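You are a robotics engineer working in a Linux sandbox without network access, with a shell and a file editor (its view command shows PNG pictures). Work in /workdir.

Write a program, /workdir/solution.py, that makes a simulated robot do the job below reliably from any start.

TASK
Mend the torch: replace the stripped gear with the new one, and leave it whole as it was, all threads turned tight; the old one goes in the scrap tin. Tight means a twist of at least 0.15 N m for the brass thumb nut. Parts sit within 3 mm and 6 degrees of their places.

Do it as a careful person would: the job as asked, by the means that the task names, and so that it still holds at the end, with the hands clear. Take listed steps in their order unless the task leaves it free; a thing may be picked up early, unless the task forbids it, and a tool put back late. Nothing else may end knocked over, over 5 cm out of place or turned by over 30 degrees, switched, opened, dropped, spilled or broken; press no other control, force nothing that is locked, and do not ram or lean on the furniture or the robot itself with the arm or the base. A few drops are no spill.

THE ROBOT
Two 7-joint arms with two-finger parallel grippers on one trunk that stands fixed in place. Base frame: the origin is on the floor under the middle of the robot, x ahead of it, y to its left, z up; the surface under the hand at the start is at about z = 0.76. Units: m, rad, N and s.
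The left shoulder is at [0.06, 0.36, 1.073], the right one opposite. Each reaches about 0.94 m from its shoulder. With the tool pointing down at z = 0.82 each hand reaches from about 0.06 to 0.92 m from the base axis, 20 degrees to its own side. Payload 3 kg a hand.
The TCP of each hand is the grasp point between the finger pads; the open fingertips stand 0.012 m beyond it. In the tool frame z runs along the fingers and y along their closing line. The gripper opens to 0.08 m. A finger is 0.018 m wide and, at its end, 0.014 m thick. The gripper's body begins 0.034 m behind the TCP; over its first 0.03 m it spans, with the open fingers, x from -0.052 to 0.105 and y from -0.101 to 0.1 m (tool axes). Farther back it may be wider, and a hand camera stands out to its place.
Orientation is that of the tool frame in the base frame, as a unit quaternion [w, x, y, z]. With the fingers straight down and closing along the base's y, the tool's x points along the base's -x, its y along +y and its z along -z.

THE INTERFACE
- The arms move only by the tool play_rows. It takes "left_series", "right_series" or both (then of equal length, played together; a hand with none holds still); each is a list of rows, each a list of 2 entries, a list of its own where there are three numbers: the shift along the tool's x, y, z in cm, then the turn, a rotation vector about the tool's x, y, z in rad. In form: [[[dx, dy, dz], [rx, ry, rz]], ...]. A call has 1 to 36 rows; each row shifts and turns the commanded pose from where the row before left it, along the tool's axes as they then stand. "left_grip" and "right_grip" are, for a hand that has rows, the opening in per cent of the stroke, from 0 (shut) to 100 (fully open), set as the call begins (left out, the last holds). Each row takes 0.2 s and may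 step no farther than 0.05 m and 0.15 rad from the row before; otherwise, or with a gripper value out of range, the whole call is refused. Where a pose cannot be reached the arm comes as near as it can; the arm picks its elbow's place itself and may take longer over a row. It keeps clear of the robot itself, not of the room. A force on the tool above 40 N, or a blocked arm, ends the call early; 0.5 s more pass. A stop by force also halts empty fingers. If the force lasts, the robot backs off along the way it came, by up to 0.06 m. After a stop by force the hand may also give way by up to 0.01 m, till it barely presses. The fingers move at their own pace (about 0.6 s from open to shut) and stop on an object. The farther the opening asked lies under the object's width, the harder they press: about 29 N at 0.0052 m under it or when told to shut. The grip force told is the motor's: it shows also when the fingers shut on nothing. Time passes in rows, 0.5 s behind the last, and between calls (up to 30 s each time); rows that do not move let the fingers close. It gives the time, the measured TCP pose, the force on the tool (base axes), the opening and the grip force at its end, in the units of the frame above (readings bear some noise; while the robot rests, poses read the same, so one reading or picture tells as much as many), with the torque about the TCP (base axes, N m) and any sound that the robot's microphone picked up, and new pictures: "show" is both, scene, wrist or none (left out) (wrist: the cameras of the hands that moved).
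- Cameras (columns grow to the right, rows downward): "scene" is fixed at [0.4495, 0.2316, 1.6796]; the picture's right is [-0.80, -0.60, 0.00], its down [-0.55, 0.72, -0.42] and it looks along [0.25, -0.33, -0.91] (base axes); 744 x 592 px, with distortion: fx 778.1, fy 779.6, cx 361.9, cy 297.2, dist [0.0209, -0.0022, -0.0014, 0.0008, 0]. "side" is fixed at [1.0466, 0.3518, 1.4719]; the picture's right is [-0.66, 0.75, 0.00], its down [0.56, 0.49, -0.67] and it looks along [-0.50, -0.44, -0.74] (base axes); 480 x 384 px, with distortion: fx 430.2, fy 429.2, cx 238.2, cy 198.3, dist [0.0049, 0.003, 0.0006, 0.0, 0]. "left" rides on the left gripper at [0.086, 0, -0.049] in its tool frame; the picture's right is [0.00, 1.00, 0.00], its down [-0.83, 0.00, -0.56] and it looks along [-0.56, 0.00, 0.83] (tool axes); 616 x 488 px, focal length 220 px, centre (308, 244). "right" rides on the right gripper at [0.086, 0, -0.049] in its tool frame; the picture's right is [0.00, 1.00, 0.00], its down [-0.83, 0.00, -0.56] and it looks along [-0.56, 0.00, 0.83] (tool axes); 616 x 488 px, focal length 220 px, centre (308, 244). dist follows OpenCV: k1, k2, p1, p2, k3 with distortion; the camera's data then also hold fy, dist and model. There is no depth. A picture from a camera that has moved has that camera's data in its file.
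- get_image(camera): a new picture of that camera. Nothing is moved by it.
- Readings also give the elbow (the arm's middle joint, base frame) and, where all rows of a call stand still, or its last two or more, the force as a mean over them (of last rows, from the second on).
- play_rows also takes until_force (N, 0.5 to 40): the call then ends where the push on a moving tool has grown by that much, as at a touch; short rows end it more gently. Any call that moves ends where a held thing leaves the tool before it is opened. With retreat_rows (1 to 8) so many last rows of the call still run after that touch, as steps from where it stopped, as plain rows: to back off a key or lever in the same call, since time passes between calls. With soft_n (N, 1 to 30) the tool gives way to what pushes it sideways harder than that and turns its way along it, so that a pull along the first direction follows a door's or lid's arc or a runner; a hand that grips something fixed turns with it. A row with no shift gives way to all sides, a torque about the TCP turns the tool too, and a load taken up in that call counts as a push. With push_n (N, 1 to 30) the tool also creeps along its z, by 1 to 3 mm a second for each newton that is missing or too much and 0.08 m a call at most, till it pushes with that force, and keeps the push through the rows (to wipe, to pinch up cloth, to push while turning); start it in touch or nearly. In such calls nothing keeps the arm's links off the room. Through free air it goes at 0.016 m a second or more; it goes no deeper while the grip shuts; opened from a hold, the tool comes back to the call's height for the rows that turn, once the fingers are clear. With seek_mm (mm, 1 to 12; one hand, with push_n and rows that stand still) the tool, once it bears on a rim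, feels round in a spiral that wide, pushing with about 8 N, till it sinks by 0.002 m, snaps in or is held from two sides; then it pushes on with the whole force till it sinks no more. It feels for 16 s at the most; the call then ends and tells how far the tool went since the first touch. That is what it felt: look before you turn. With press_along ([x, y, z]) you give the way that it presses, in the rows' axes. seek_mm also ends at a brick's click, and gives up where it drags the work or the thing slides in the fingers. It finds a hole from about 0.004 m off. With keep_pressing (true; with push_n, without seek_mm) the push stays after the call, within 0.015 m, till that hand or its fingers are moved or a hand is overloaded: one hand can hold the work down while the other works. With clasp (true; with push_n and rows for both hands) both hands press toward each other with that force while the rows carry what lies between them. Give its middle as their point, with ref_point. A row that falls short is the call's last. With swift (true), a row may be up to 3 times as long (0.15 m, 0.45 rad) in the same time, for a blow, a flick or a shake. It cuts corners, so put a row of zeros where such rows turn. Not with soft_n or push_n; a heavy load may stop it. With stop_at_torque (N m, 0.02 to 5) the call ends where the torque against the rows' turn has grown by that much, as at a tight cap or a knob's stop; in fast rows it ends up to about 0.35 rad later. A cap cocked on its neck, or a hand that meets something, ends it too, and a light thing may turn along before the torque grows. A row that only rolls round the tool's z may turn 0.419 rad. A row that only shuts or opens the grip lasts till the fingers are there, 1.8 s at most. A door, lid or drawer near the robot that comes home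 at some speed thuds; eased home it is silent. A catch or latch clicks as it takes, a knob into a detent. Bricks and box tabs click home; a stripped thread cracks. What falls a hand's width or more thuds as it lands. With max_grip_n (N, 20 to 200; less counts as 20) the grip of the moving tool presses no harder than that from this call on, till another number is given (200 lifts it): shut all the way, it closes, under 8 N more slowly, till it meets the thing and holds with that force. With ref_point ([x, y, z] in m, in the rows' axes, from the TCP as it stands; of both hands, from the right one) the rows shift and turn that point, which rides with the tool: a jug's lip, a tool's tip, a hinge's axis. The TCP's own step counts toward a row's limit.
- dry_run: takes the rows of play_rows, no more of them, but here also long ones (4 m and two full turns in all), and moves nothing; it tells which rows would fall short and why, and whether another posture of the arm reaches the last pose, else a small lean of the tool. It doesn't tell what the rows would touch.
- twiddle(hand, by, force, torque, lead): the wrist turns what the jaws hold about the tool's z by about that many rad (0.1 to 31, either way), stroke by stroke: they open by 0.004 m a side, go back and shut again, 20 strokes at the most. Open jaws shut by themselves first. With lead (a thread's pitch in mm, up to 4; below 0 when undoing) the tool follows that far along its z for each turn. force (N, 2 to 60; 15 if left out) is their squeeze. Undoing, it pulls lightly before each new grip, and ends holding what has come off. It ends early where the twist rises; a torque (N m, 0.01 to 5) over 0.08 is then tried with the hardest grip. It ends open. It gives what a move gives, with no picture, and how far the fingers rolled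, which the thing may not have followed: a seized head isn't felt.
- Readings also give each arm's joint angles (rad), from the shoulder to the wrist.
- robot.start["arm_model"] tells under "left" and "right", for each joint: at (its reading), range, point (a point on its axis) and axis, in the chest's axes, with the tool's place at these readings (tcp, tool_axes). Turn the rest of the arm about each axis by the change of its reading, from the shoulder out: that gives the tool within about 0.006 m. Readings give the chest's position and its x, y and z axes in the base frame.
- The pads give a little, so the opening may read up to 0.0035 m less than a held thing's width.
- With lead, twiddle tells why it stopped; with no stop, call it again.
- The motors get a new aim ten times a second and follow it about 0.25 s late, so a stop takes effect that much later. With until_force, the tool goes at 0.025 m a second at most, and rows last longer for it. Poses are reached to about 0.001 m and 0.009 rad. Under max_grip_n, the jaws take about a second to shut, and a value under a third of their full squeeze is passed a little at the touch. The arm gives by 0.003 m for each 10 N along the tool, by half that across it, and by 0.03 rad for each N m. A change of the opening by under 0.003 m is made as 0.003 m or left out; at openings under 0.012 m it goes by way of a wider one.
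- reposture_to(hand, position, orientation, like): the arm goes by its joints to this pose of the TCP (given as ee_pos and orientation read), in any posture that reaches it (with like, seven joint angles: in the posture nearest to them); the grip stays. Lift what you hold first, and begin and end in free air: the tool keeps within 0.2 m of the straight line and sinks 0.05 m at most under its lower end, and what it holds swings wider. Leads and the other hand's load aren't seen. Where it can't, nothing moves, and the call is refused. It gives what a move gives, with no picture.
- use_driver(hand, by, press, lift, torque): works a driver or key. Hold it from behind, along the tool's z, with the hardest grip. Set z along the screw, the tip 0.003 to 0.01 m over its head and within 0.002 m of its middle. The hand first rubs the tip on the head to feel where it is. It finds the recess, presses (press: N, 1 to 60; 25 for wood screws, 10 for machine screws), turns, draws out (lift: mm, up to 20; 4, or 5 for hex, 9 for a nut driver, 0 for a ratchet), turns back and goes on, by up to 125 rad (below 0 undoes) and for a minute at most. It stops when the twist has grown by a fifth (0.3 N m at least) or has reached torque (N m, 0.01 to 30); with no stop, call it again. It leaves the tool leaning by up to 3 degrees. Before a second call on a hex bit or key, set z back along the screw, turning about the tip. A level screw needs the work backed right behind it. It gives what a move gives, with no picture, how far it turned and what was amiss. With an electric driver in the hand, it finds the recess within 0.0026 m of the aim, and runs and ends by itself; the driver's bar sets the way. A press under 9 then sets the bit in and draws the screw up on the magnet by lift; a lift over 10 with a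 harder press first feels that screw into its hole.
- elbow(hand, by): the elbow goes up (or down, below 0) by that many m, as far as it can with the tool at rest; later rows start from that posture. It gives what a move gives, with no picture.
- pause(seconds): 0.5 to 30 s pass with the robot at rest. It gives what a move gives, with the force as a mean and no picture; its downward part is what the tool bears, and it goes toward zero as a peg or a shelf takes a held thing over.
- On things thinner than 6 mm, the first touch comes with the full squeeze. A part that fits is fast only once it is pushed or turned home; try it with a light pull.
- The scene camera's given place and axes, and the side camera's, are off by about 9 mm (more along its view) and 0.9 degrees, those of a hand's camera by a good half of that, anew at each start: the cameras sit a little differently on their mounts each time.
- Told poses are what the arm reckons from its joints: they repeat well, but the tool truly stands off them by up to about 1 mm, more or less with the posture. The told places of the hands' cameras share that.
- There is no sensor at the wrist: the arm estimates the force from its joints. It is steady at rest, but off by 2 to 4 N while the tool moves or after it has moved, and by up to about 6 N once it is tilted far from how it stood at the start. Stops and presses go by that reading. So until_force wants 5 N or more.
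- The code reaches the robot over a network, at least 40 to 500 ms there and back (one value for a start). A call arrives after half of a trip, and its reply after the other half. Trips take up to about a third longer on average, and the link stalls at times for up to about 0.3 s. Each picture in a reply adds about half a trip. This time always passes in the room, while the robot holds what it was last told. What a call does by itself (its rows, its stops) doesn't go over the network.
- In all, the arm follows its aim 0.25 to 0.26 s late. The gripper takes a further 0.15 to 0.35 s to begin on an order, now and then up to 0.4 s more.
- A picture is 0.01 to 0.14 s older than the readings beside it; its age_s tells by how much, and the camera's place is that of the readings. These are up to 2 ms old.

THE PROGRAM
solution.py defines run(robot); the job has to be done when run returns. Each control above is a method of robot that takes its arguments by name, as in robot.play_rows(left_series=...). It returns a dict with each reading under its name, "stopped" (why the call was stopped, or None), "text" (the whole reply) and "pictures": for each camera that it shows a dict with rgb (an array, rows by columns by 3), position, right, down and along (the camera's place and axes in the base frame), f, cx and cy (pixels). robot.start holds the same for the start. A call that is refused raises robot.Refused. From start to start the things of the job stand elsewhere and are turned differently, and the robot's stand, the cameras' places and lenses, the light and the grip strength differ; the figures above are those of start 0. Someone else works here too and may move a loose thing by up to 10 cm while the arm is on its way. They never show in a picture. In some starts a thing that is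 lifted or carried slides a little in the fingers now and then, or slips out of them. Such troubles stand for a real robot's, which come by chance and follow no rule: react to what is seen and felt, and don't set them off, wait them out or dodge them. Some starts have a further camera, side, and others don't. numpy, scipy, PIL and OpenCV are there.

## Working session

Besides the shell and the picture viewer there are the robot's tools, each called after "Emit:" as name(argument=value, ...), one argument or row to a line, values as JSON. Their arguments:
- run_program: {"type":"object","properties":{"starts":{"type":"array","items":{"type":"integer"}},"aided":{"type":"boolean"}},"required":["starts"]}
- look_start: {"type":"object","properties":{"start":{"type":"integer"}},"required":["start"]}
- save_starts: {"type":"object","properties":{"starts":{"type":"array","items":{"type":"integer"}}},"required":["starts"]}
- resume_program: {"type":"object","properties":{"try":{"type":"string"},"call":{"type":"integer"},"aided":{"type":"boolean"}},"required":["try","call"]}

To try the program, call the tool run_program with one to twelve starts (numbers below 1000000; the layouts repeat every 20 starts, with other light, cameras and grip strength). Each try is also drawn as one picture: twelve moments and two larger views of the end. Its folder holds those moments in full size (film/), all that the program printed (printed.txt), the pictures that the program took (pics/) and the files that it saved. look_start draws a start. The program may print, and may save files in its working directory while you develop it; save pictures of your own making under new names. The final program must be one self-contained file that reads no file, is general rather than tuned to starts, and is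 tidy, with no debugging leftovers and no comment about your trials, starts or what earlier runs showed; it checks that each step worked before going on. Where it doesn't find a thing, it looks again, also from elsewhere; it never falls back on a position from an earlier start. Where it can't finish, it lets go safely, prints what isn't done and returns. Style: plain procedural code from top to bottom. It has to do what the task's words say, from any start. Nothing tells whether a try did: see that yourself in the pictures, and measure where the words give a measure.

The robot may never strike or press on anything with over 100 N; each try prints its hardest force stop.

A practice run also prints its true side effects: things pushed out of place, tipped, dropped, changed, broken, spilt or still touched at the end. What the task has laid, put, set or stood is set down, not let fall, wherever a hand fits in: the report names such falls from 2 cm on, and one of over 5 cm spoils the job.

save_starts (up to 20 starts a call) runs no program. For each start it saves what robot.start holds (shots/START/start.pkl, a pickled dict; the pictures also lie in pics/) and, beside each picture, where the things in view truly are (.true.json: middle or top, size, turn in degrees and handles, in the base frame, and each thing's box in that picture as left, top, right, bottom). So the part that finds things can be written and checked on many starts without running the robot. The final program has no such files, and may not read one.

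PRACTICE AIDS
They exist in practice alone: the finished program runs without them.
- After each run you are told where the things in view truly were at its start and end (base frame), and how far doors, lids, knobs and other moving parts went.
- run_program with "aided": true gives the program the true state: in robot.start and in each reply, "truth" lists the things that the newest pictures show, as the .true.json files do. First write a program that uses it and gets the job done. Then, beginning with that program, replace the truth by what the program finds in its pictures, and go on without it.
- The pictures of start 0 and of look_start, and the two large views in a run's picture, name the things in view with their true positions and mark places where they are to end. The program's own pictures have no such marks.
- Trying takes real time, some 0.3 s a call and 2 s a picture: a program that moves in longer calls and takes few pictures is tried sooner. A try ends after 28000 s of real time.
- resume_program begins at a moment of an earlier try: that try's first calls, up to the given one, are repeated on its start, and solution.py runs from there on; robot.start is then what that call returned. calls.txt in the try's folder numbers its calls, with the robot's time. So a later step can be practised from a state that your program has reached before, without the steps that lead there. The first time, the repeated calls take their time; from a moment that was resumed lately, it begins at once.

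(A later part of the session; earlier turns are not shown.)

```bash
cd /workdir && cat src/h_steps.py src/i_run.py; cat dbg.py x4.py mk.py
```

```text
# ---------------------------------------------------------------- work at the torch

# Stops on a part's way in, in mm: height over its seat, and shift toward the tail that keeps it off the head's flange.
STATIONS = {"old gear": [(60, 0)], "new gear": [(60, 0), (20, 0)], "bridge": [(42, 0), (14, 0)],
            "cover": [(65, 2.5), (34, 2.5), (20, 0)], "head nut": [(30, 0), (11, 0)], "tail nut": [(30, 0), (11, 0)]}
THREAD, PITCH, FREE_TURNS = 0.0062, 0.001, 5.7
NUDGE = 0.1
# Pressed down with this many newtons, the torch stays put on the table until a nut bears well over 0.15 N m.
PRESS = 20


def follow_torch(view, pivot="body", turn=0.0):
    """Follows small shifts of the torch while the hand works at it. It may also have turned about a pivot.
    Tells whether it was seen."""
    names = sorted(torch, key=lambda name: name != pivot)
    slack = [0.003, 0.003, 0.001, 0.004, 0.004, 0.03 + abs(turn)]
    pose, share = fit([view], [name for name in names if name != "crank"], where[pivot] @ frame(yaw=turn / 2), slack,
                      (16, 10, 6, 3, 2))
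    if share > FAIR:
        relocate(names, pose)
    return share > FAIR


def slide_torch(place, slack):
    """Slides the whole torch over the table by its head nut."""
    for _ in range(4):
        if displacement(place) < slack:
            return
        if grasp("left", "head nut", -yaw_of(where["head nut"])):
            change = level(place) @ inv(level(where["body"]))
            move("left", change @ tool["left"], step=0.004)
            relocate(torch, change @ where["body"])
            release("left", "head nut")
            find("left", "body")


def make_room():
    """Brings the new gear and the torch to where the left hand can work, and gives that place of the torch."""
    place = best_torch_place()
    future = place @ SHAPES["body"]
    for _ in range(6):
        if handy("new gear") and (displacement(place) < 0.006 or gap(bulk(["new gear"]), future) > 0.015):
            break
        bring_near("new gear", where["new gear"], [future])
    slide_torch(place, 0.006)
    return place


def swing_crank(goal):
    """Turns the crank by its hub until it is seen to stand at the angle goal against the torch."""
    for _ in range(6):
        travel("left", raised(grip_on("crank", where["crank"]), HOVER), opening=GRIPS["crank"][2] * MM)
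        find("left", "body")
        view = look("left")
        pose, share = max((fit([view], ["crank"], where["crank"] @ frame(yaw=turn), [0.002] * 3 + [0.01, 0.01, 0.3])
                           for turn in np.arange(42) * 0.15), key=lambda result: result[1])
        angle = wrap(yaw_of(pose if share > FAIR else where["crank"]) - yaw_of(where["body"]))
        where["crank"] = seat_of("crank") @ frame(yaw=angle)
        if abs(angle - goal) < (0.2 if goal else 0.04):
            return
        if grasp("left", "crank"):
            roll("left", goal - angle, 0.08)
            where["crank"] = where["crank"] @ frame(yaw=goal - angle)
            release("left", "crank")
    raise Stuck("the crank would not turn")


def stroke_limits(nut):
    """The least and greatest heading between which the left hand can turn freely over a nut."""
    seat, blocks = seat_of(nut), obstacles(torch + [nut])
    yaws = middle_heading("left", seat) + np.arange(-2.3, 2.31, 0.1)
    rooms = np.array([room("left", grip_on(nut, seat, yaw - yaw_of(seat)), blocks) for yaw in yaws])
    changes = np.flatnonzero(np.diff(np.r_[0, rooms > SCANT, 0]))
    first, after = max(changes.reshape(-1, 2), key=lambda run: run[1] - run[0], default=(0, 0))
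    if after - first < 4:
        raise Stuck(f"there is no room to turn the {nut}")
    return yaws[first], yaws[after - 1]


def leeway(nut, way):
    """How far the left hand can still turn a nut that way round (1: undoing, -1: doing up)."""
    return way * (stroke_limits(nut)[int(way > 0)] - heading("left", tool["left"]))


def nut_seat(nut, yaw, rise):
    return SEATS[nut] @ frame(z=rise, yaw=yaw - yaw_of(where["body"]))


def grip_nut(nut, way):
    """Grips a nut on its stud for a full stroke that way round."""
    if not any(grasp("left", nut, stroke_limits(nut)[int(way < 0)] - yaw_of(where[nut])) for _ in range(4)):
        raise Stuck(f"the {nut} could not be gripped")


def regrip(nut, way, rise=0.0):
    """Opens round a nut that stands rise over its seat and grips it afresh for a full stroke that way round."""
    yaw = stroke_limits(nut)[int(way < 0)]
    set_fingers("left", GRIPS[nut][2] * MM)
    roll("left", yaw - heading("left", tool["left"]), rise=0.024)
    where[nut] = where["body"] @ nut_seat(nut, yaw, rise)
    if follow_torch(look("left")):
        move("left", grip_on(nut, where[nut]), step=0.005)
        if shut_on("left", nut):
            return
        release("left", nut)
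    grip_nut(nut, way)


def turn_nut(angle, **options):
    """Makes one stroke and gives the turns made."""
    start = heading("left", tool["left"])
    roll("left", angle, **options)
    return abs(heading("left", tool["left"]) - start) / (2 * np.pi)


def drags_torch(nut, way, nudges, **options):
    """Turns the gripped nut in small steps and tells whether the torch comes along."""
    start = yaw_of(where["body"])
    for _ in range(nudges):
        if leeway(nut, way) < NUDGE:
            regrip(nut, way)
        roll("left", way * NUDGE, **options)
        if not follow_torch(look("left"), nut, way * NUDGE):
            regrip(nut, way)
        if way * wrap(yaw_of(where["body"]) - start) > 0.6 * NUDGE:
            return True
    return False


def comes_off(nut):
    """Lifts the gripped nut a little and sees whether the torch stays on the table."""
    grip = tool["left"]
    move("left", raised(grip, 0.005), step=0.002)
    rest = [name for name in torch if name != nut]
    pose, share = fit([look("left")], rest, where["body"], [0.003, 0.003, 0.005, 0.03, 0.03, 0.03])
    if share > FAIR and ((pose - where["body"]) @ SEATS[nut])[2, 3] < 0.002:
        return True
    move("left", grip, step=0.002)
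    return False


def loosen(nut):
    """Turns the gripped nut briskly off its seat, with the torch pressed to the table, until it turns on its own."""
    for push in (8, 15, 22):
        roll("left", min(0.78, leeway(nut, 1)), push_n=push)
        regrip(nut, 1)
        if not drags_torch(nut, 1, 4):
            return
        regrip(nut, 1)
    raise Stuck(f"the {nut} would not come loose")


def unscrew(nut):
    """Undoes a nut stroke by stroke and lifts it off."""
    grip_nut(nut, 1)
    loosen(nut)
    turns = 0.17
    while turns < 12:
        turns += turn_nut(leeway(nut, 1))
        if turns > THREAD / PITCH + 0.3 and comes_off(nut):
            where[nut] = where["body"] @ nut_seat(nut, heading("left", tool["left"]), THREAD + 0.005)
            return lift("left", nut)
        regrip(nut, 1, min(turns * PITCH, THREAD))
    raise Stuck(f"the {nut} would not come off")


def insert(name, seat):
    """Lowers the held part to seat, a pose in the torch, looking on the way. Tells whether it got there."""
    def aim(height, shift=0, aside=0):
        return where["body"] @ frame(shift * MM, aside * MM, height * MM) @ seat @ inv(held["left"][name])

    # The cover hides what is under it, so the torch is first looked at from beside it.
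    lookout = 130 * np.sign(inv(where["body"])[1, 3]) if name == "cover" else 0
    for _ in range(5):
        if travel("left", aim(*STATIONS[name][0], lookout)) and not still_held("left", look("left")):
            return False
        if not find("left", "body"):
            continue
        for station in STATIONS[name]:
            feel("left", aim(*station))
            view = look("left")
            follow_torch(view)
            if not still_held("left", view):
                return False
        feel("left", aim(*STATIONS[name][-1]))
        feel("left", aim(-1.5))
        if not still_held("left", look("left")):
            return False
        if (where[name] - where["body"] @ seat)[2, 3] < 0.002:
            return True
        move("left", raised(tool["left"], (aim(*STATIONS[name][0]) - tool["left"])[2, 3]), step=0.005)
    raise Stuck(f"the {name} would not go in")


def mount_part(name):
    """Puts a part from the table into its place in the torch, and sees that it sits there."""
    names = with_riders(name)
    slack = [0.0001, 0.0001, 0.003, 0.01, 0.01, 0.001] if name in ROUND else [0.003, 0.003, 0.003, 0.05, 0.05, 0.1]
    for _ in range(6):
        pick(name)
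        if not insert(name, SEATS[name]):
            continue
        release("left", name)
        torch.extend(names)
        find("left", "body")
        seat = seat_of(name)
        pose, share = fit([look("left")], [name], seat, slack)
        if share < FAIR:
            detach(names)
            find("left", name, fallen=True)
        elif distance(pose, seat) < 0.0035 and pose[2, 2] > np.cos(0.09):
            return relocate(names, seat)
        else:
            relocate(names, pose)
    raise Stuck(f"the {name} does not sit in its place")


def tighten(nut):
    """Runs the gripped nut down until the torch turns with it, and twists it on with the torch pressed to the table.
    Tells whether it is tight, which shows in that the torch can be turned back by it."""
    turns = 0.0
    while turns < FREE_TURNS - 0.02:
        stroke = min(leeway(nut, -1), 2 * np.pi * (FREE_TURNS - turns))
        turns += turn_nut(-stroke, push_n=10) if turns < 0.7 else turn_nut(-stroke)
        regrip(nut, -1, THREAD - turns * PITCH)
    for _ in range(3):
        if not drags_torch(nut, -1, 90):
            break
        drags = 0
        for _ in range(3):
            drags += drags_torch(nut, -1, 8, push_n=PRESS)
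            if drags == 2:
                break
            regrip(nut, -1)
        regrip(nut, 1)
        if drags_torch(nut, 1, 5):
            release("left", nut)
            return True
    release("left", nut)
    return False


def screw_on(nut):
    for _ in range(4):
        pick(nut)
        if insert(nut, nut_seat(nut, stroke_limits(nut)[1], THREAD)):
            torch.append(nut)
            held["left"] = {}
            if tighten(nut):
                return
            unscrew(nut)
    raise Stuck(f"the {nut} would not come tight")


# ---------------------------------------------------------------- the old gear

def tin_goal(hand, turn, lean):
    """The room that a hand with this grip has in the tin, and the old gear's pose there."""
    middle = where["tin"][:2, 3]
    goal = frame(*middle + 0.006 * unit(shoulder(hand)[:2] - middle), TABLE + 0.004)
    spare, yaw = best_grip(hand, "old gear", goal, lean, ignored=["tin"])
    return spare, goal @ frame(yaw=yaw - turn)


def put_in_tin(hand, turn, lean):
    """Lays the held old gear in the tin if the hand reaches there. Tells whether the gear is seen in it."""
    gear = "old gear"
    for _ in range(4):
        spare, goal = tin_goal(hand, turn, lean)
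        if spare < -0.004 or not held[hand]:
            break
        travel(hand, raised(goal @ inv(held[hand][gear]), HOVER))
        if still_held(hand, look(hand)) and find(hand, "tin") and set_down(hand, gear, tin_goal(hand, turn, lean)[1]):
            relocate([gear], level(where[gear], TABLE + 0.004))
            if fit([look(hand)], [gear], where[gear], resting(gear, goal))[1] < FAIR:
                find(hand, gear, fallen=True)
    return not held[hand] and in_tin(gear)


def take_old_gear_out():
    """Takes the old gear straight to the tin if the left hand reaches that far. Tells whether it is there."""
    pick("old gear")
    if tin_goal("left", 0, 0)[0] > SCANT and put_in_tin("left", 0, 0):
        return True
    park("old gear", where["tin"], room_needed("old gear"))
    return False


def scrap_old_gear():
    """Takes the old gear from the table to the tin, with whichever hand can."""
    for _ in range(6):
        ways = [(min(spare, tin_goal(hand, turn, lean)[0], 0.008) - 0.005 * abs(lean), turn, hand, lean)
                for spare, turn, hand, lean in ways_to_grip("old gear")]
        spare, turn, hand, lean = max(ways, key=lambda way: way[0])
        if spare < -0.004:
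            bring_near("old gear", where["tin"])
        elif grasp(hand, "old gear", turn, lean) and lift(hand, "old gear"):
            if put_in_tin(hand, turn, lean):
                return
            if held[hand]:
                lay_aside(hand, "old gear", where["old gear"], turn, lean)
    raise Stuck("the old gear is not in the tin")


# ---------------------------------------------------------------- the job

def room_needed(name):
    """The space that the hand will need at the torch and at the other parts while this one lies on the table.
    The old gear also keeps off the torch, which drifts while its nuts are done up."""
    poses = work_poses(where["body"])[:2]
    for part in {"new gear", "bridge"} - {name, *torch}:
        poses.append(grip_on(part, where[part], best_grip("left", part, where[part])[1]))
    drift = [where["body"] @ box(None, -160, 108, -54, 54, 0, 50)[2][None]] if name == "old gear" else []
    return [pose @ HAND for pose in poses] + drift


def later_spots():
    """The space that the cover, the bridge and the old gear will take up on the table."""
    now, parts = dict(where), list(torch)
    for nut in NUTS:
        relocate([nut], NOWHERE)
    for name, near in (("cover", "body"), ("bridge", "body"), ("old gear", "tin")):
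        relocate(with_riders(name), free_spot("left", name, where[near], kept_free=room_needed(name))[1])
        torch.remove(name)
    taken = bulk(["cover", "crank", "bridge", "old gear"])
    where.update(now)
    torch[:] = parts
    return taken


def take_nut_off(nut):
    unscrew(nut)
    park(nut, where[nut], [later_spots()])


def take_out(name):
    spot = free_spot("left", name, where["body"], kept_free=room_needed(name))[1]
    take_stock("left", overlook("left", spot[1, 3]))
    park(name, where["body"], room_needed(name))


def let_go():
    """Sets down whatever is still held and takes the hands clear."""
    for hand in SIDE:
        for name in list(held[hand])[:1]:
            with suppress(Stuck, state["robot"].Refused):
                lay_aside(hand, name, where[name])
        held[hand] = {}
        set_fingers(hand, min(max(width(hand) + 0.008, 0.019), 0.08))
        travel(hand, RESTS[hand])


def run(robot):
    state["robot"] = robot
    note(robot.start)
    to_do = ["open the torch", "change the gear", "close the torch", "scrap the old gear", "put the torch back"]
    try:
        survey()
        home = where["body"]
        place = make_room()

        swing_crank(SWING)
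        take_nut_off("tail nut")
        slide_torch(place, 0.008)
        take_nut_off("head nut")
        take_out("cover")
        take_out("bridge")
        to_do.remove("open the torch")

        if take_old_gear_out():
            to_do.remove("scrap the old gear")
        mount_part("new gear")
        to_do.remove("change the gear")

        mount_part("bridge")
        mount_part("cover")
        swing_crank(SWING)
        screw_on("head nut")
        slide_torch(place, 0.008)
        screw_on("tail nut")
        slide_torch(place, 0.015)
        swing_crank(0)
        to_do.remove("close the torch")

        if "scrap the old gear" in to_do:
            scrap_old_gear()
            to_do.remove("scrap the old gear")
        slide_torch(home, 0.015)
        print("Done.")
    except (Stuck, robot.Refused) as trouble:
        print(f"Stopped: {trouble}. Not done: {', '.join(to_do)}.")
    let_go()

# ================= dev only
import pickle as _pk, time as _time, sys as _sys, base64 as _b64
np.set_printoptions(precision=1,suppress=True,linewidth=220)
_D={'calls':0,'fits':[],'depth':0,'t0':_time.time(),'log':open('log.txt','w'),'truth':None,'quiet':0}
def _log(*a):
    print('  '*_D['depth']+' '.join(str(x) for x in a),file=_D['log'],flush=True)
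def _pp(T): return f"({T[0,3]*1e3:.1f} {T[1,3]*1e3:.1f} {T[2,3]*1e3:.1f} y{np.degrees(yaw_of(T)):.1f}{'' if T[2,2]>.99 else ' T%.0f'%np.degrees(np.arccos(np.clip(T[2,2],-1,1)))})"
def _short(x):
    if isinstance(x,np.ndarray): return _pp(x) if x.shape==(4,4) else (str(x*1e3) if x.size<8 else 'arr')
    if isinstance(x,(float,np.floating)): return '%.4f'%x
    if isinstance(x,dict): return 'view'
    if isinstance(x,(list,tuple)): return '['+', '.join(_short(y) for y in x[:5])+']'
    return str(x)
_play=play
def play(hand,rows,opening=None,**o):
    _D['calls']+=(len(rows)+35)//36; s=_play(hand,rows,opening,**o); r=state['reply']
    if r.get('truth'): _D['truth']=r['truth']
    _x=[l[:200] for l in r['text'].split('\n') if l and not l.startswith(('clock','left_','right_','chest','stopped','truth'))]+[k for k in r if not k.startswith(('clock','left_','right_','chest','stopped','truth','text','pictures'))]
    for l in _x:
        _k=''.join(c for c in l if not c.isdigit())[:40]; _D.setdefault('seen',{}); _D['seen'][_k]=_D['seen'].get(_k,0)+1
        if _D['seen'][_k]<4: _log('EXTRA',_D['calls'],l)
    if not o.get('show') or s:
        _log(f"#{_D['calls']} [{r['clock']:.0f}] {hand[0]} n={len(rows)} {'' if opening is None else opening} {o or ''} {_pp(tool[hand]@DOWN)} F={r[hand+'_ft_force']} Tz={r[hand+'_ft_torque'][2]} w={r[hand+'_grip_width']} g={r[hand+'_grasp_force']}"+(f" q={np.round(r[hand+'_joint angles'],1)}" if len(rows)>9 else ''),'STOP: '+str(s) if s else '',[l for l in r['text'].split('\n') if 'sound' in l or 'short' in l] or '')
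    return s
_sweep=sweep
def sweep(hand,t):
    _D['calls']+=1; _sweep(hand,t); r=state['reply']
    _log(f"#{_D['calls']} [{r['clock']:.0f}] {hand[0]} n=1 sweep {_pp(tool[hand]@DOWN)} q={np.round(r[hand+'_joint angles'],1)}",'STOP: '+str(r['stopped']) if r['stopped'] else '')
_look=look
def look(hand):
    v=_look(hand); v['call']=_D['calls']; v['truth']=state['reply'].get('truth')
    _nt=[o for o in v['truth'] or [] if 'thumb' in o['name']]; _bd=[o for o in v['truth'] or [] if 'torch body' in o['name']]
    if _D.get('nutlog') and _bd: _log('nuts',[(round((o['yaw']-_bd[0]['yaw'])%360),round(o['centre'][2]*1e3)) for o in _nt],'body',_bd[0]['yaw'])
    for n in list(held[hand])[:1]: _log(f"look@{v['call']} held {n}",_err(n,where[n],v['truth']),f"w={v['opening']}")
    return v
_TN={'body':'torch body','cover':'torch cover','old gear':'stripped gear','new gear':'new gear','bridge':'bridge','tin':'scrap tin','head nut':'thumb nut','tail nut':'thumb nut'}
def _err(name,pose,tr):
    c=[o for o in tr or [] if name in _TN and _TN[name] in o['name'] and o.get('centre') and o.get('foot_top_z')]
    if not c: return ''
    p=carry(footing(pose),[-.027 if name=='body' else 0,0,0]); o=min(c,key=lambda o:np.hypot(*(p[:2]-o['centre'][:2])))
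    e=np.r_[p[:2]-o['centre'][:2],p[2]-o['foot_top_z'][0]]*1e3
    return f"err {e} {'' if name in ROUND else round(np.degrees(wrap(yaw_of(pose)-np.radians(o['yaw']))),1)} tilt {o.get('tilt')}"
_fit=fit
def fit(views,names,guess,slack,*a):
    pose,share=_fit(views,names,guess,slack,*a)
    if not _D['quiet']:
        _log(f"fit@{views[-1]['call']} {names[0]} q={share:.2f} {_pp(pose)} d={untwist(inv(guess)@pose)*1e3}",_err(names[0],pose,views[-1]['truth']))
        _D['fits'].append(dict(views=[{k:v[k] for k in ('hand','tool','opening','call','truth')} for v in views],names=list(names),guess=guess,slack=slack,a=a,where=dict(where),mount=dict(mount),pose=pose,share=share))
    return pose,share
def _wrap(name,quiet=0,ck=0):
    f=globals()[name]
    def g(*a,**k):
        t=_time.time(); _log('>',name,*map(_short,a)); _D['depth']+=1; _D['quiet']+=quiet
        try: r=f(*a,**k)
        finally: _D['depth']-=1; _D['quiet']-=quiet
        if r is not None or ck: _log('<',name,_short(r),'%.0fs'%(_time.time()-t))
        if ck and _D['depth']==0:
            _D.setdefault('res',[]).append(r); _pk.dump(_D['fits'],open('fits.pkl','wb'))
            _pk.dump(dict(where=where,torch=torch,held=held,mount=mount,lens_offsets=lens_offsets,calls=_D['calls'],res=_D['res'],state={k:v for k,v in state.items() if k not in('robot','reply')}),open(f"ck{len(_D['res'])}.pkl",'wb'))
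            _log(f"ck{len(_D['res'])} {name} {a[0] if a and isinstance(a[0],str) else ''} call {_D['calls']} t={state['reply']['clock']:.0f} real={_time.time()-_D['t0']:.0f}")
            if len(_D['res'])==_STOP: raise SystemExit
        return r
    def h(*a,**k):
        if ck and _D['depth']==0 and _D.get('skip'): return _D['skip'].pop(0)
        return g(*a,**k)
    globals()[name]=h
for _n in ('search','find_furniture','calibrate','search_fallen'): _wrap(_n,quiet=1)
for _n in _STEPS: _wrap(_n,ck=1)
for _n in ('find','grasp','lift','set_down','park','bring_near','pick','unscrew','insert','tighten','comes_off','free_spot','best_torch_place','drags_torch','put_in_tin','turn_over','take_stock','lay_aside'): 
    if _n in globals(): _wrap(_n)
_dt=drags_torch
def drags_torch(*a,**k):
    _D['nutlog']=1
    try: return _dt(*a,**k)
    finally: _D['nutlog']=0
_run=run
def run(robot):
    if _CK:
        c=_pk.loads(_b64.b64decode(_CK)); where.update(c['where']); torch[:]=c['torch']; held.update(c['held']); mount.update(c['mount']); lens_offsets.update(c['lens_offsets']); state.update(c['state'])
        _D['calls']=c['calls']; _D['res']=list(c['res']); _D['skip']=list(c['res'])
    try: _run(robot)
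    except SystemExit: pass
    finally: _pk.dump(_D['fits'],open('fits.pkl','wb'))
# dev: force one drop in the first carry of each step
_X={'n':None,'rng':None,'k':0}
_play0=play
def play(hand,rows,opening=None,**o):
    if held[hand] and opening is None and _X['n'] is not None and not o.get('show') and 'push_n' not in o:
        if len(rows)<=_X['n']: _X['n']-=len(rows)
        else:
            k=_X['n']; _X['n']=None; name=list(held[hand])[0]
            s=_play0(hand,rows[:k],None,**o) if k else None
            _play0(hand,[STILL],width(hand)+.008); _play0(hand,[STILL]*2,0)
            _D['calls']+=2+(k+35)//36-(len(rows)+35)//36
            _X['drop']=name; _log('DROP',name,_pp(where[name]),'w',width(hand))
            print(f"drop {name} z{1e3*(where[name][2,3]-TABLE):.0f} at {np.round(1e3*(inv(where['body'])@where[name])[:2,3])}",end=' ')
            return 'dropped'
    return _play0(hand,rows,opening,**o)
_sf0=search_fallen
def search_fallen(hand,names):
    p,s=_sf0(hand,names)
    print(f"-> q{s:.2f} z{1e3*(footing(p)[2,3]-TABLE):.0f} T{np.degrees(np.arccos(np.clip(p[2,2],-1,1))):.0f};",end=' ')
    return p,s
def _armed(f,lo,hi):
    def g(*a):
        if _X['rng'] is None: _X['rng']=np.random.default_rng(int(abs(where['body'][0,3])*1e6))
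        _X['n']=int(_X['rng'].integers(lo,hi)) if not(a and a[0] in NUTS and _X['rng'].random()<NUTSKIP) else None
        try: return f(*a)
        finally: _X['n']=None
    return g
NUTSKIP=.7
take_nut_off=_armed(take_nut_off,3,20); take_out=_armed(take_out,6,24); take_old_gear_out=_armed(take_old_gear_out,6,24); mount_part=_armed(mount_part,12,40)
"""mk.py [final] [stop=N] [ck=path] [extra=file]"""
import sys,glob,base64
o=dict(a.split('=') if '=' in a else (a,1) for a in sys.argv[1:])
s=''.join(open(f).read() for f in sorted(glob.glob('/workdir/src/*.py')))
if 'final' not in o:
    if 'extra' in o: s+='\n'+open(o['extra']).read()
    steps=('survey','make_room','swing_crank','take_nut_off','take_out','take_old_gear_out','mount_part','screw_on','scrap_old_gear','slide_torch')
    s+=f"\n_STOP={o.get('stop',0)}\n_STEPS={steps!r}\n_CK={base64.b64encode(open(o['ck'],'rb').read()) if 'ck' in o else None!r}\n"+open('/workdir/dbg.py').read()
open('/workdir/solution.py','w').write(s)
```

```bash
cd /workdir && python3 mk.py final && ls runs | tail -14; for s in 106 111; do echo "=== $s"; n=$(grep -n "DROP" runs/042_start$s/log.txt | tail -1 | cut -d: -f1); tail -n +$n runs/042_start$s/log.txt | grep -v "^ *#.* n=1 " | cut -c1-170 | head -60; done
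```

```text
040_start97
041_start89
042_start100
042_start102
042_start103
042_start104
042_start105
042_start106
042_start107
042_start110
042_start111
042_start113
042_start117
042_start118
=== 106
    DROP new gear (721.2 234.3 820.9 y-88.2) w 0.0
    #325 [620] l n=11  {'until_force': 7} (721.2 233.7 842.4 y-88.1) F=[-1.6, -0.3, 2.6] Tz=0.17 w=0.0 g=19.2 q=[ 0.7  0.8 -0.6  1.7  0.5  0.9 -1.7] STOP: dropped 
    #326 [622] l n=8  {'until_force': 7} (721.2 233.4 814.7 y-88.1) F=[-1.4, 0.4, 2.0] Tz=0.0 w=0.0 g=19.3  
    look@327 held new gear err [ 0.7 -1.1 21. ]  tilt 0 w=0.0
    fit@327 body q=0.81 (721.6 225.0 759.8 y-88.2) d=[ 0.4 -0.  -0.  -0.8 -2.5  0.4] err [-0.3 -1.  -0.1] -0.2 tilt 0
    > find left new gear
      > search_fallen left [new gear]
        #329 [626] l n=2   (721.1 234.2 844.6 y-88.1) F=[-1.2, 0.8, 0.4] Tz=0.06 w=0.024 g=0.1  
        #331 [628] l n=4   (650.6 233.9 864.6 y-88.2) F=[-1.6, 0.7, 0.9] Tz=-0.07 w=0.024 g=0.1  
      < search_fallen [(721.7 235.4 773.1 y-88.2), 0.9456] 5s
    < find False 5s
  < insert False 23s
  > pick new gear
    > grasp left new gear
      #333 [632] l n=6 0.024  (721.4 236.7 844.8 y-88.2) F=[-0.7, 2.3, 1.0] Tz=0.06 w=0.024 g=0.1  
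      > find left new gear
        fit@334 body q=0.83 (721.8 225.9 760.0 y-88.2) d=[-0.9  0.2 -0.  -2.3  7.1 -0.5] err [-0.1 -0.1  0.2] -0.2 tilt 0
        fit@334 body q=0.83 (721.7 225.9 760.0 y-88.2) d=[-1.   0.2 -0.  -2.2  7.2 -0.5] err [-0.1 -0.1  0.2] -0.2 tilt 0
      < find True 2s
      #335 [634] l n=3   (721.6 236.7 825.0 y-88.2) F=[-0.3, 1.2, 1.3] Tz=-0.02 w=0.024 g=0.0  
      #336 [636] l n=8  {'until_force': 7} (721.2 236.7 802.9 y-88.2) F=[-0.7, 1.1, 2.2] Tz=0.04 w=0.024 g=0.0 STOP: stopped in row 8 (left hand): the force on the tool c
      #337 [637] l n=2  {'until_force': 7} (721.3 236.5 802.9 y-88.2) F=[0.6, 1.2, 0.1] Tz=0.04 w=0.024 g=0.1 STOP: stopped in row 2 (left hand): the force on the tool ch
      #339 [640] l n=5   (721.1 236.5 852.7 y-88.2) F=[1.9, 0.2, 2.0] Tz=-0.16 w=0.024 g=0.2  
      > take_stock left view
        fit@340 bridge q=0.99 (640.3 208.0 759.4 y-179.8) d=[ 0.8 -0.1 -0.5 -1.5  0.3  0.9] err [-0.7 -1.  -0.6] 0.2 tilt 0
        fit@340 head nut q=1.00 (612.7 288.3 760.5 y0.0) d=[ 1.1  1.1  0.  -0.1  0.1 -0. ] err [0.7 0.3 0.5]  tilt 0
      < take_stock False 0s
    < grasp False 13s
    > grasp left new gear
      #341 [642] l n=4 0.024  (721.6 236.9 845.1 y-88.2) F=[0.6, 1.1, 2.8] Tz=-0.02 w=0.024 g=0.0  
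      > find left new gear
        fit@342 body q=0.84 (722.4 225.9 760.2 y-88.2) d=[ 0.   0.6  0.2 -2.7  7.5  0.8] err [ 0.5 -0.1  0.4] -0.2 tilt 0
        fit@342 body q=0.84 (722.4 225.8 760.2 y-88.2) d=[ 0.1  0.6  0.2 -2.5  7.6  0.8] err [ 0.5 -0.2  0.4] -0.2 tilt 0
      < find True 2s
      #343 [645] l n=3   (722.4 236.8 825.6 y-88.2) F=[-2.3, 2.2, 0.0] Tz=0.12 w=0.024 g=0.1  
      #344 [647] l n=8  {'until_force': 7} (722.4 237.0 802.6 y-88.3) F=[-1.8, 1.6, 0.8] Tz=-0.05 w=0.024 g=0.0 STOP: stopped in row 8 (left hand): the force on the tool 
      #345 [648] l n=2  {'until_force': 7} (722.5 237.0 802.6 y-88.3) F=[-1.1, 0.7, 0.3] Tz=-0.03 w=0.024 g=0.0 STOP: stopped in row 2 (left hand): the force on the tool 
      #347 [650] l n=5   (722.1 237.1 852.6 y-88.3) F=[-1.0, 1.6, 1.4] Tz=0.01 w=0.024 g=0.0  
      > take_stock left view
        fit@348 bridge q=0.98 (640.4 207.9 759.3 y-179.7) d=[ 0.7 -0.1 -0.6 -0.2  0.2  4.1] err [-0.6 -1.1 -0.7] 0.3 tilt 0
        fit@348 head nut q=1.00 (612.9 288.1 760.5 y0.0) d=[ 1.3  1.   0.  -0.1  0.1 -0. ] err [0.9 0.1 0.5]  tilt 0
      < take_stock False 0s
    < grasp False 13s
    > grasp left new gear
      #349 [653] l n=4 0.024  (722.1 236.9 845.9 y-87.7) F=[-0.4, -0.7, 1.5] Tz=0.07 w=0.024 g=0.0  
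      > find left new gear
        fit@350 body q=0.85 (722.3 225.9 760.5 y-88.2) d=[-0.1 -0.   0.5 -0.5  7.2  0.4] err [ 0.5 -0.1  0.7] -0.2 tilt 0
        fit@350 body q=0.85 (722.3 226.0 760.5 y-88.2) d=[-0.1 -0.   0.5 -0.3  7.2  0.4] err [ 0.5 -0.1  0.7] -0.2 tilt 0
      < find True 1s
      #351 [655] l n=3   (722.2 237.5 825.4 y-88.3) F=[-0.1, 0.4, 0.4] Tz=0.01 w=0.024 g=0.0  
      #352 [658] l n=8  {'until_force': 7} (722.1 236.0 802.7 y-88.3) F=[0.6, 0.0, 2.8] Tz=-0.04 w=0.024 g=0.0 STOP: stopped in row 8 (left hand): the force on the tool c
      #353 [659] l n=2  {'until_force': 7} (722.1 236.2 802.7 y-88.3) F=[0.8, 1.3, 2.6] Tz=-0.03 w=0.024 g=0.0 STOP: stopped in row 2 (left hand): the force on the tool c
      #355 [661] l n=5   (721.7 236.5 853.1 y-88.3) F=[0.3, 0.8, 0.4] Tz=-0.12 w=0.024 g=0.1  
      > take_stock left view
        fit@356 bridge q=1.00 (640.5 208.1 759.3 y-179.6) d=[ 0.6 -0.2 -0.6  0.3  0.6  4.2] err [-0.5 -0.9 -0.7] 0.4 tilt 0
        fit@356 head nut q=1.00 (612.9 288.1 760.5 y0.0) d=[ 1.3  1.   0.  -0.1  0.1 -0. ] err [0.9 0.1 0.5]  tilt 0
      < take_stock False 0s
    < grasp False 12s
    > grasp left new gear
      #357 [664] l n=4 0.024  (721.9 236.8 846.1 y-88.4) F=[0.0, 0.7, 0.2] Tz=0.03 w=0.024 g=0.0  
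=== 111
    DROP bridge (632.9 133.8 832.7 y-61.9) w 0.0
    #391 [685] l n=10   (633.5 132.4 853.6 y-62.0) F=[0.3, -0.2, 0.5] Tz=0.08 w=0.0 g=27.6 q=[ 1.   0.6 -0.7  1.9  0.6  0.8 -1.1] STOP: dropped 
    look@392 held bridge err [ 19.9 103.8  72.7] 25.1 tilt 180 w=0.0
    > find left bridge
      > search_fallen left [bridge]
        #394 [688] l n=2   (633.4 132.4 883.9 y-62.0) F=[0.0, -0.2, 0.4] Tz=0.2 w=0.0189 g=0.1  
        #396 [690] l n=4   (562.7 132.4 903.2 y-62.0) F=[0.1, -1.1, 0.6] Tz=0.12 w=0.0189 g=0.0  
      < search_fallen [(667.7 120.3 777.6 y-63.4), 0.1969] 48s
      #398 [724] l n=14   (564.1 132.5 1000.0 y0.1) F=[-0.8, 0.4, 0.3] Tz=0.18 w=0.0189 g=0.0 q=[ 1.5  0.2 -1.1  2.1  0.2  0.9  0.3]  
      > search [view] [bridge]
      < search [(619.9 24.0 761.0 y-88.0), 0.9783] 0s
    < find False 68s
  < insert False 73s
  > pick bridge
    > bring_near bridge (619.9 24.0 761.0 y-88.0)
      > free_spot left bridge (619.9 24.0 761.0 y-88.0) 0.0000 -0.2000 []
      < free_spot [0.0095, (623.9 27.7 760.0 y-120.0)] 0s
      > grasp left bridge 0.0000 -0.2000
        #400 [730] l n=19 0.019  (619.9 22.5 833.6 y-87.6 T11) F=[-1.7, -0.4, 1.3] Tz=0.09 w=0.0189 g=0.0 q=[ 1.1  0.8 -0.6  1.7  0.3  0.9 -1.1]  
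        > find left bridge
          fit@401 bridge q=0.50 (615.6 23.0 761.7 y-88.2) d=[ 0.8 -4.3  1.7  1.  -0.8 -3.8] err [ 2.6 -7.   1.7] -1.2 tilt 180
          fit@401 bridge q=0.54 (610.2 23.3 763.3 y-87.3) d=[ 0.3 -9.7  3.3 -0.6 -1.8 12.4] err [-2.8 -6.7  3.3] -0.3 tilt 180
          > search [view] [bridge]
          < search [(615.6 23.0 761.5 y-88.1), 0.4851] 2s
          #402 [738] l n=19   (563.6 22.7 1000.2 y-0.1) F=[-0.4, 0.2, -1.2] Tz=0.23 w=0.0189 g=0.0 q=[ 1.5  0.4 -1.   1.9  0.4  1.   0.3]  
          > search [view] [bridge]
          < search [(619.0 29.6 761.5 y91.3), 0.8551] 0s
          #404 [744] l n=19   (619.4 22.6 833.7 y-87.7 T12) F=[0.0, 0.0, 0.8] Tz=0.15 w=0.0189 g=0.1 q=[ 1.1  0.8 -0.6  1.7  0.3  0.9 -1.1]  
        < find True 11s
        #405 [745] l n=3   (618.5 27.7 813.3 y-88.8 T11) F=[-0.8, 0.7, 2.6] Tz=0.23 w=0.0189 g=0.1  
        #406 [747] l n=8  {'until_force': 7} (620.1 26.9 788.9 y-88.6 T11) F=[-0.4, -0.2, 2.3] Tz=0.31 w=0.0189 g=0.1 STOP: stopped in row 8 (left hand): the force on the
        #407 [748] l n=2  {'until_force': 7} (619.8 27.0 788.8 y-88.6 T11) F=[-0.3, -0.6, 2.3] Tz=0.29 w=0.0189 g=0.0 STOP: stopped in row 2 (left hand): the force on the
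        #409 [751] l n=5   (619.3 27.6 838.5 y-88.6 T11) F=[1.5, 0.0, 0.3] Tz=0.25 w=0.0189 g=0.0  
        > take_stock left view
          fit@410 bridge q=0.14 (616.0 30.7 761.5 y-87.3) d=[-1.2 -3.  -0.  -0.   0.  24.1] err [2.  1.7 1.5] 0.7 tilt 180
          fit@410 old gear q=0.97 (654.7 -139.6 757.9 y-60.0) d=[ 6.4 -2.3 -0.  -0.  -0.  -0. ] err [ 0.7 -7.6 -2.1]  tilt 0
          fit@410 tail nut q=1.00 (592.9 -13.3 759.9 y60.0) d=[-0.7  0.2  0.  -0.  -0.   0. ] err [-0.1 -1.3 -0.1]  tilt 0
          > find left bridge
            fit@411 bridge q=0.14 (616.4 30.4 760.0 y-87.5) d=[-0.8 -2.6 -0.  -0.  -0.  20.7] err [ 2.4  1.4 -0. ] 0.5 tilt 180
            fit@411 bridge q=0.53 (610.7 22.6 762.3 y-86.7) d=[ 6.8 -8.5  2.3 -1.2 -1.5 34.3] err [-3.3 -6.4  2.3] 1.3 tilt 180
            > search [view] [bridge]
            < search [(616.3 22.6 761.7 y-88.0), 0.5361] 3s
            #412 [760] l n=20   (563.3 28.2 1000.4 y-0.1) F=[-0.6, -2.0, 2.0] Tz=0.17 w=0.0189 g=0.1 q=[ 1.5  0.4 -1.   1.9  0.4  1.   0.3]  
            > search [view] [bridge]
            < search [(620.1 28.4 761.5 y-88.3), 0.9710] 1s
            #414 [766] l n=19   (619.1 29.1 838.3 y-88.6 T12) F=[-0.9, 0.0, 0.5] Tz=0.17 w=0.0189 g=0.1 q=[ 1.1  0.8 -0.6  1.7  0.3  0.9 -1.1]  
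          < find True 13s
        < take_stock True 13s
      < grasp False 33s
    > bring_near bridge (620.1 28.4 761.5 y-88.3)
      > free_spot left bridge (620.1 28.4 761.5 y-88.3) 0.0000 -0.3000 []
      < free_spot [0.0095, (623.9 27.7 760.0 y-120.0)] 1s
      > grasp left bridge 0.0000 -0.3000
        #415 [768] l n=4 0.019  (619.5 24.1 833.5 y-88.3 T17) F=[-0.2, 2.2, 0.9] Tz=0.11 w=0.0189 g=0.1  
        > find left bridge
          fit@416 bridge q=0.15 (616.4 29.2 760.0 y-87.5) d=[-0.9 -3.7 -0.  -0.   0.  14. ] err [ 2.4  0.2 -0. ] 0.5 tilt 180
          fit@416 bridge q=0.40 (610.9 22.3 762.7 y-88.5) d=[ 5.8 -9.3  2.7  0.4 -1.2 -3.6] err [-3.1 -6.7  2.7] -0.5 tilt 180
          > search [view] [bridge]
          < search [(616.1 23.1 761.5 y-88.6), 0.5052] 4s
          #417 [776] l n=20   (563.7 27.8 1000.3 y0.2) F=[-0.1, -0.1, -0.1] Tz=0.25 w=0.0189 g=0.0 q=[ 1.5  0.4 -1.   1.9  0.4  1.   0.3]  
```

```bash
cd /workdir && echo "old gear grasp results:"; for f in runs/03[5-9]*/log.txt runs/042*/log.txt runs/028*/log.txt; do awk '/> take_old_gear_out/{a=1} a&&/< grasp/{print $3; exit}' $f; done | sort | uniq -c; for s in 113 117 118 103; do echo "=== $s"; n=$(grep -n "DROP" runs/042_start$s/log.txt | tail -1 | cut -d: -f1); tail -n +$n runs/042_start$s/log.txt | grep -v "^ *#.* n=1 " | grep -v "^ *#.*F=.*[0-9] *$" | grep -v "> search\|> free_spot" | cut -c1-150 | head -34; done
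```

```text
old gear grasp results:
     43 True
=== 113
    DROP old gear (630.5 70.0 831.8 y-83.7) w 0.0
    #291 [599] l n=18   (630.3 70.1 853.4 y-83.7) F=[0.0, -0.1, -0.6] Tz=-0.06 w=0.0 g=0.1 q=[ 0.7  0.6 -0.2  1.9  0.2  0.7 -1.1] STOP: dropped 
    look@292 held old gear err [-52.8 -67.7  72.8]  tilt 26 w=0.0
    > find left old gear
      < search_fallen [(697.6 41.0 760.0 y-83.7), 0.3375] 14s
      #298 [618] l n=17   (563.8 70.6 1000.0 y0.2) F=[-0.9, -0.7, -0.1] Tz=-0.25 w=0.0241 g=0.1 q=[ 0.9  0.2 -0.4  2.   0.1  0.9  0.5]  
      < search [(691.9 140.6 760.0 y-83.7), 0.6786] 7s
      < search [(694.0 137.1 760.0 y-83.7), 0.6957] 7s
      #302 [636] l n=10   (532.8 -30.0 1000.4 y-0.2) F=[1.2, 1.1, -0.3] Tz=-0.06 w=0.0241 g=0.0 q=[ 1.   0.3 -0.3  1.9  0.1  1.   0.6]  
      < search [(696.6 139.0 760.0 y-83.7), 0.5357] 7s
      #304 [645] l n=14   (534.4 289.1 1000.0 y-0.2) F=[-1.0, 0.2, -1.2] Tz=-0.11 w=0.0241 g=0.0 q=[ 0.7 -0.1 -0.5  2.4 -0.1  0.9  0.2]  
      < search [(682.4 152.4 760.0 y-83.7), 0.6667] 5s
      #306 [656] l n=18   (535.8 -149.8 1000.1 y0.3) F=[-1.5, 0.4, -1.0] Tz=-0.08 w=0.0241 g=0.2 q=[ 1.   0.5 -0.3  1.5  0.1  1.1  0.7]  
      < search [(694.0 145.9 760.0 y-83.7), 0.7692] 4s
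      #308 [663] l n=10   (603.7 70.6 1000.1 y0.2) F=[-0.5, 0.8, -1.0] Tz=-0.13 w=0.0241 g=0.0 q=[ 0.9  0.3 -0.4  1.9  0.1  1.   0.4]  
      < search [(669.1 58.2 760.0 y-83.7), 0.6154] 5s
    < find False 83s
  < put_in_tin False 88s
  > park old gear (622.0 -167.4 759.6 y101.3) [arr, arr, arr, arr, arr]
    > pick old gear
      > bring_near old gear (694.0 145.9 760.0 y-83.7)
        < free_spot [0.0087, (683.8 7.8 760.0 y-90.0)] 1s
        > grasp left old gear 1.3090 -0.2000
          #310 [673] l n=11 0.024  (697.6 144.4 833.2 y-8.6 T11) F=[-0.9, -0.6, -0.5] Tz=-0.1 w=0.0241 g=0.1 q=[ 0.6  0.8 -0.3  1.5  0.3  1.1  0. ]  
          > find left old gear
            fit@311 old gear q=0.33 (693.9 147.6 760.0 y-83.7) d=[-1.7  0.1 -0.  -0.   0.  -0. ] err [10.9  9.6  1. ]  tilt 26
            fit@311 old gear q=0.33 (694.7 147.9 760.0 y-83.7) d=[-1.9  0.9 -0.   0.  -0.   0. ] err [11.7  9.9  1. ]  tilt 26
            < search [(682.9 173.7 760.0 y-83.7), 0.3226] 6s
            #312 [683] l n=13   (563.0 146.1 999.6 y-0.5) F=[-0.6, 1.2, -0.7] Tz=-0.14 w=0.0241 g=0.2 q=[ 0.8  0.1 -0.4  2.2  0.   0.9  0.4]  
            < search [(692.6 137.9 760.0 y-83.7), 0.6800] 7s
            < search [(722.1 86.5 760.0 y-83.7), 0.7000] 7s
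            #316 [700] l n=10   (534.5 45.0 1001.1 y0.2) F=[0.6, -0.1, 0.2] Tz=-0.27 w=0.0241 g=0.1 q=[ 0.8  0.1 -0.3  2.1  0.1  0.9  0.6]  
            < search [(724.5 122.2 760.0 y-83.7), 0.5000] 9s
            #318 [710] l n=14   (534.8 366.7 999.4 y0.0) F=[0.3, 0.0, -0.4] Tz=-0.16 w=0.0241 g=0.0 q=[ 0.6 -0.2 -0.6  2.4 -0.1  0.9  0.1]  
=== 117
        DROP bridge (600.1 276.8 831.3 y-26.7) w 0.0
        #253 [550] l n=14   (599.9 277.0 853.4 y-26.9) F=[-1.3, -0.6, -1.0] Tz=-0.04 w=0.0 g=22.4 q=[ 2.4 -0.6 -2.3  2.2 -0.7  0.7  0.1] STOP: dropped
        look@254 held bridge err [-7.5  1.  71.4] 5.3 tilt 0 w=0.0
        > find left bridge
          < search_fallen [(608.7 274.6 760.0 y-32.2), 1.0000] 5s
        < find False 5s
      < set_down False 13s
    < lay_aside False 14s
    > pick bridge
      > bring_near bridge (608.7 274.6 760.0 y-32.2)
#261 [564] l n=14   (450.2 450.2 1031.1 y0.0) F=[-0.9, -0.1, -1.6] Tz=0.01 w=0.0269 g=0.1 q=[ 0.8 -0.7 -1.   2.6 -0.6  1.1  0.3]  
=== 118
        DROP bridge (722.1 221.6 857.6 y-96.0) w 0.0
        #261 [532] l n=20   (721.9 221.3 878.7 y-96.2) F=[0.0, -1.7, -0.6] Tz=0.11 w=0.0 g=28.4 q=[ 0.4  0.6 -0.2  1.7  0.1  0.8 -1.6] STOP: dropped 
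        look@262 held bridge err [ 15.1  45.9 100.5] -150.1 tilt 173 w=0.0
        > find left bridge
          < search_fallen [(706.5 173.9 772.8 y-126.4), 0.9016] 7s
        < find False 7s
      < set_down False 16s
    < lay_aside False 18s
    > pick bridge
      > bring_near bridge (706.5 173.9 772.8 y-126.4)
        < free_spot [0.0076, (698.2 351.8 760.0 y60.0)] 2s
        > grasp left bridge 0.0000 -0.6000
          #268 [543] l n=11 0.019  (704.2 168.6 844.9 y-126.3 T34) F=[1.2, 0.2, 1.8] Tz=-0.01 w=0.0191 g=0.1 q=[ 0.7  0.7 -0.4  1.8 -0.6  0.7 -1.3]  
          > find left bridge
            fit@269 bridge q=0.71 (706.1 175.1 773.0 y-126.2) d=[-0.8 -1.   0.1  0.  -0.1  2.1] err [-0.9 -0.9 16. ] 179.8 tilt 173
            fit@269 bridge q=0.71 (706.1 175.1 773.0 y-126.2) d=[-0.8 -1.   0.1  0.  -0.1  2.1] err [-0.9 -0.9 16. ] 179.8 tilt 173
          < find True 2s
          > take_stock left view
            fit@275 cover q=0.85 (758.2 251.7 759.7 y179.8) d=[ 0.5 -0.5 -0.4 -2.1 -4.7 -0.9] err [-0.8 -1.3 -0.3] -0.2 tilt 0
            fit@275 bridge q=0.67 (705.9 175.2 773.0 y-126.3) d=[ 0.1 -0.2 -0.1  0.1 -0.1 -0.6] err [-1.1 -0.8 16. ] 179.7 tilt 173
            fit@275 head nut q=1.00 (772.3 352.2 758.2 y29.8) d=[-0.9  1.4  0.   0.  -0.  -0. ] err [-0.7  0.2 -1.8]  tilt 0
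          < take_stock False 0s
        < grasp False 11s
      > bring_near bridge (706.1 175.1 773.0 y-126.2)
        < free_spot [0.0076, (698.2 351.8 760.0 y60.0)] 3s
        > grasp left bridge 0.0000 -0.5000
          > find left bridge
            fit@277 bridge q=0.89 (706.1 175.0 773.1 y-126.4) d=[ 0.1  0.   0.1  0.1 -0.1 -3.7] err [-0.9 -1.  16.1] 179.6 tilt 173
            fit@277 bridge q=0.88 (706.1 175.0 773.1 y-126.5) d=[ 0.1  0.   0.1  0.1 -0.1 -4.1] err [-0.9 -1.  16.1] 179.5 tilt 173
          < find True 1s
          > take_stock left view
            fit@283 cover q=0.81 (758.0 251.4 759.6 y179.7) d=[ 0.7 -0.2 -0.5 -0.9 -4.  -1.4] err [-1.  -1.6 -0.4] -0.3 tilt 0
            fit@283 bridge q=0.78 (705.9 174.9 773.2 y-126.3) d=[ 0.3 -0.1  0.  -0.  -0.   2.3] err [-1.1 -1.1 16.2] 179.7 tilt 173
          < take_stock False 0s
=== 103
    DROP new gear (668.9 49.4 831.6 y-44.5) w 0.0
    #386 [816] l n=14   (669.3 49.2 852.7 y-44.9) F=[-0.7, -0.7, -2.3] Tz=0.14 w=0.0 g=26.3 q=[ 0.3  0.7  0.2  1.7 -0.2  0.8 -0.2] STOP: dropped 
    look@387 held new gear err [-21.7  11.8  83.8]  tilt 137 w=0.0
    > find left new gear
      < search_fallen [(690.9 36.8 769.8 y-45.0 T33), 0.4619] 20s
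      #393 [839] l n=12   (563.5 49.2 1000.2 y0.2) F=[-0.6, -0.3, -0.6] Tz=0.18 w=0.024 g=0.0 q=[ 0.4  0.2  0.2  2.  -0.1  0.9  0.6]  
      < search [(721.5 2.0 760.0 y-44.5), 0.4390] 14s
      < search [(717.8 138.7 760.0 y-44.5), 0.4571] 12s
      #397 [858] l n=10   (533.6 -50.6 999.7 y-0.0) F=[-1.0, 1.0, -0.6] Tz=0.22 w=0.024 g=0.1 q=[ 0.5  0.3  0.2  1.8 -0.1  1.   0.8]  
      < search [(720.3 -16.0 760.0 y-44.5), 0.5000] 12s
      #399 [868] l n=14   (533.5 270.2 1000.5 y0.0) F=[-2.5, 0.2, -0.4] Tz=0.24 w=0.024 g=0.0 q=[ 0.2 -0.1  0.   2.4  0.   0.9  0.2]  
      < search [(695.8 14.5 760.0 y-44.5), 0.3714] 13s
      #401 [879] l n=18   (533.9 -170.7 999.5 y-0.0) F=[-0.5, 0.7, -0.6] Tz=0.23 w=0.024 g=0.0 q=[ 0.6  0.6  0.3  1.4 -0.2  1.1  0.9]  
      < search [(721.4 -57.6 760.0 y-44.5), 0.4667] 9s
      #403 [887] l n=10   (603.4 50.7 999.7 y0.0) F=[-0.8, -0.5, 0.6] Tz=0.14 w=0.024 g=0.1 q=[ 0.3  0.3  0.2  1.9 -0.1  1.   0.6]  
      < search [(720.6 93.3 760.0 y-44.5), 0.4000] 10s
#406 [899] l n=19   (449.2 450.2 1030.4 y0.0) F=[-1.8, -1.8, -0.6] Tz=0.21 w=0.032 g=0.1 q=[-0.  -0.4 -0.2  2.6 -0.1  0.9 -0.2]  
```

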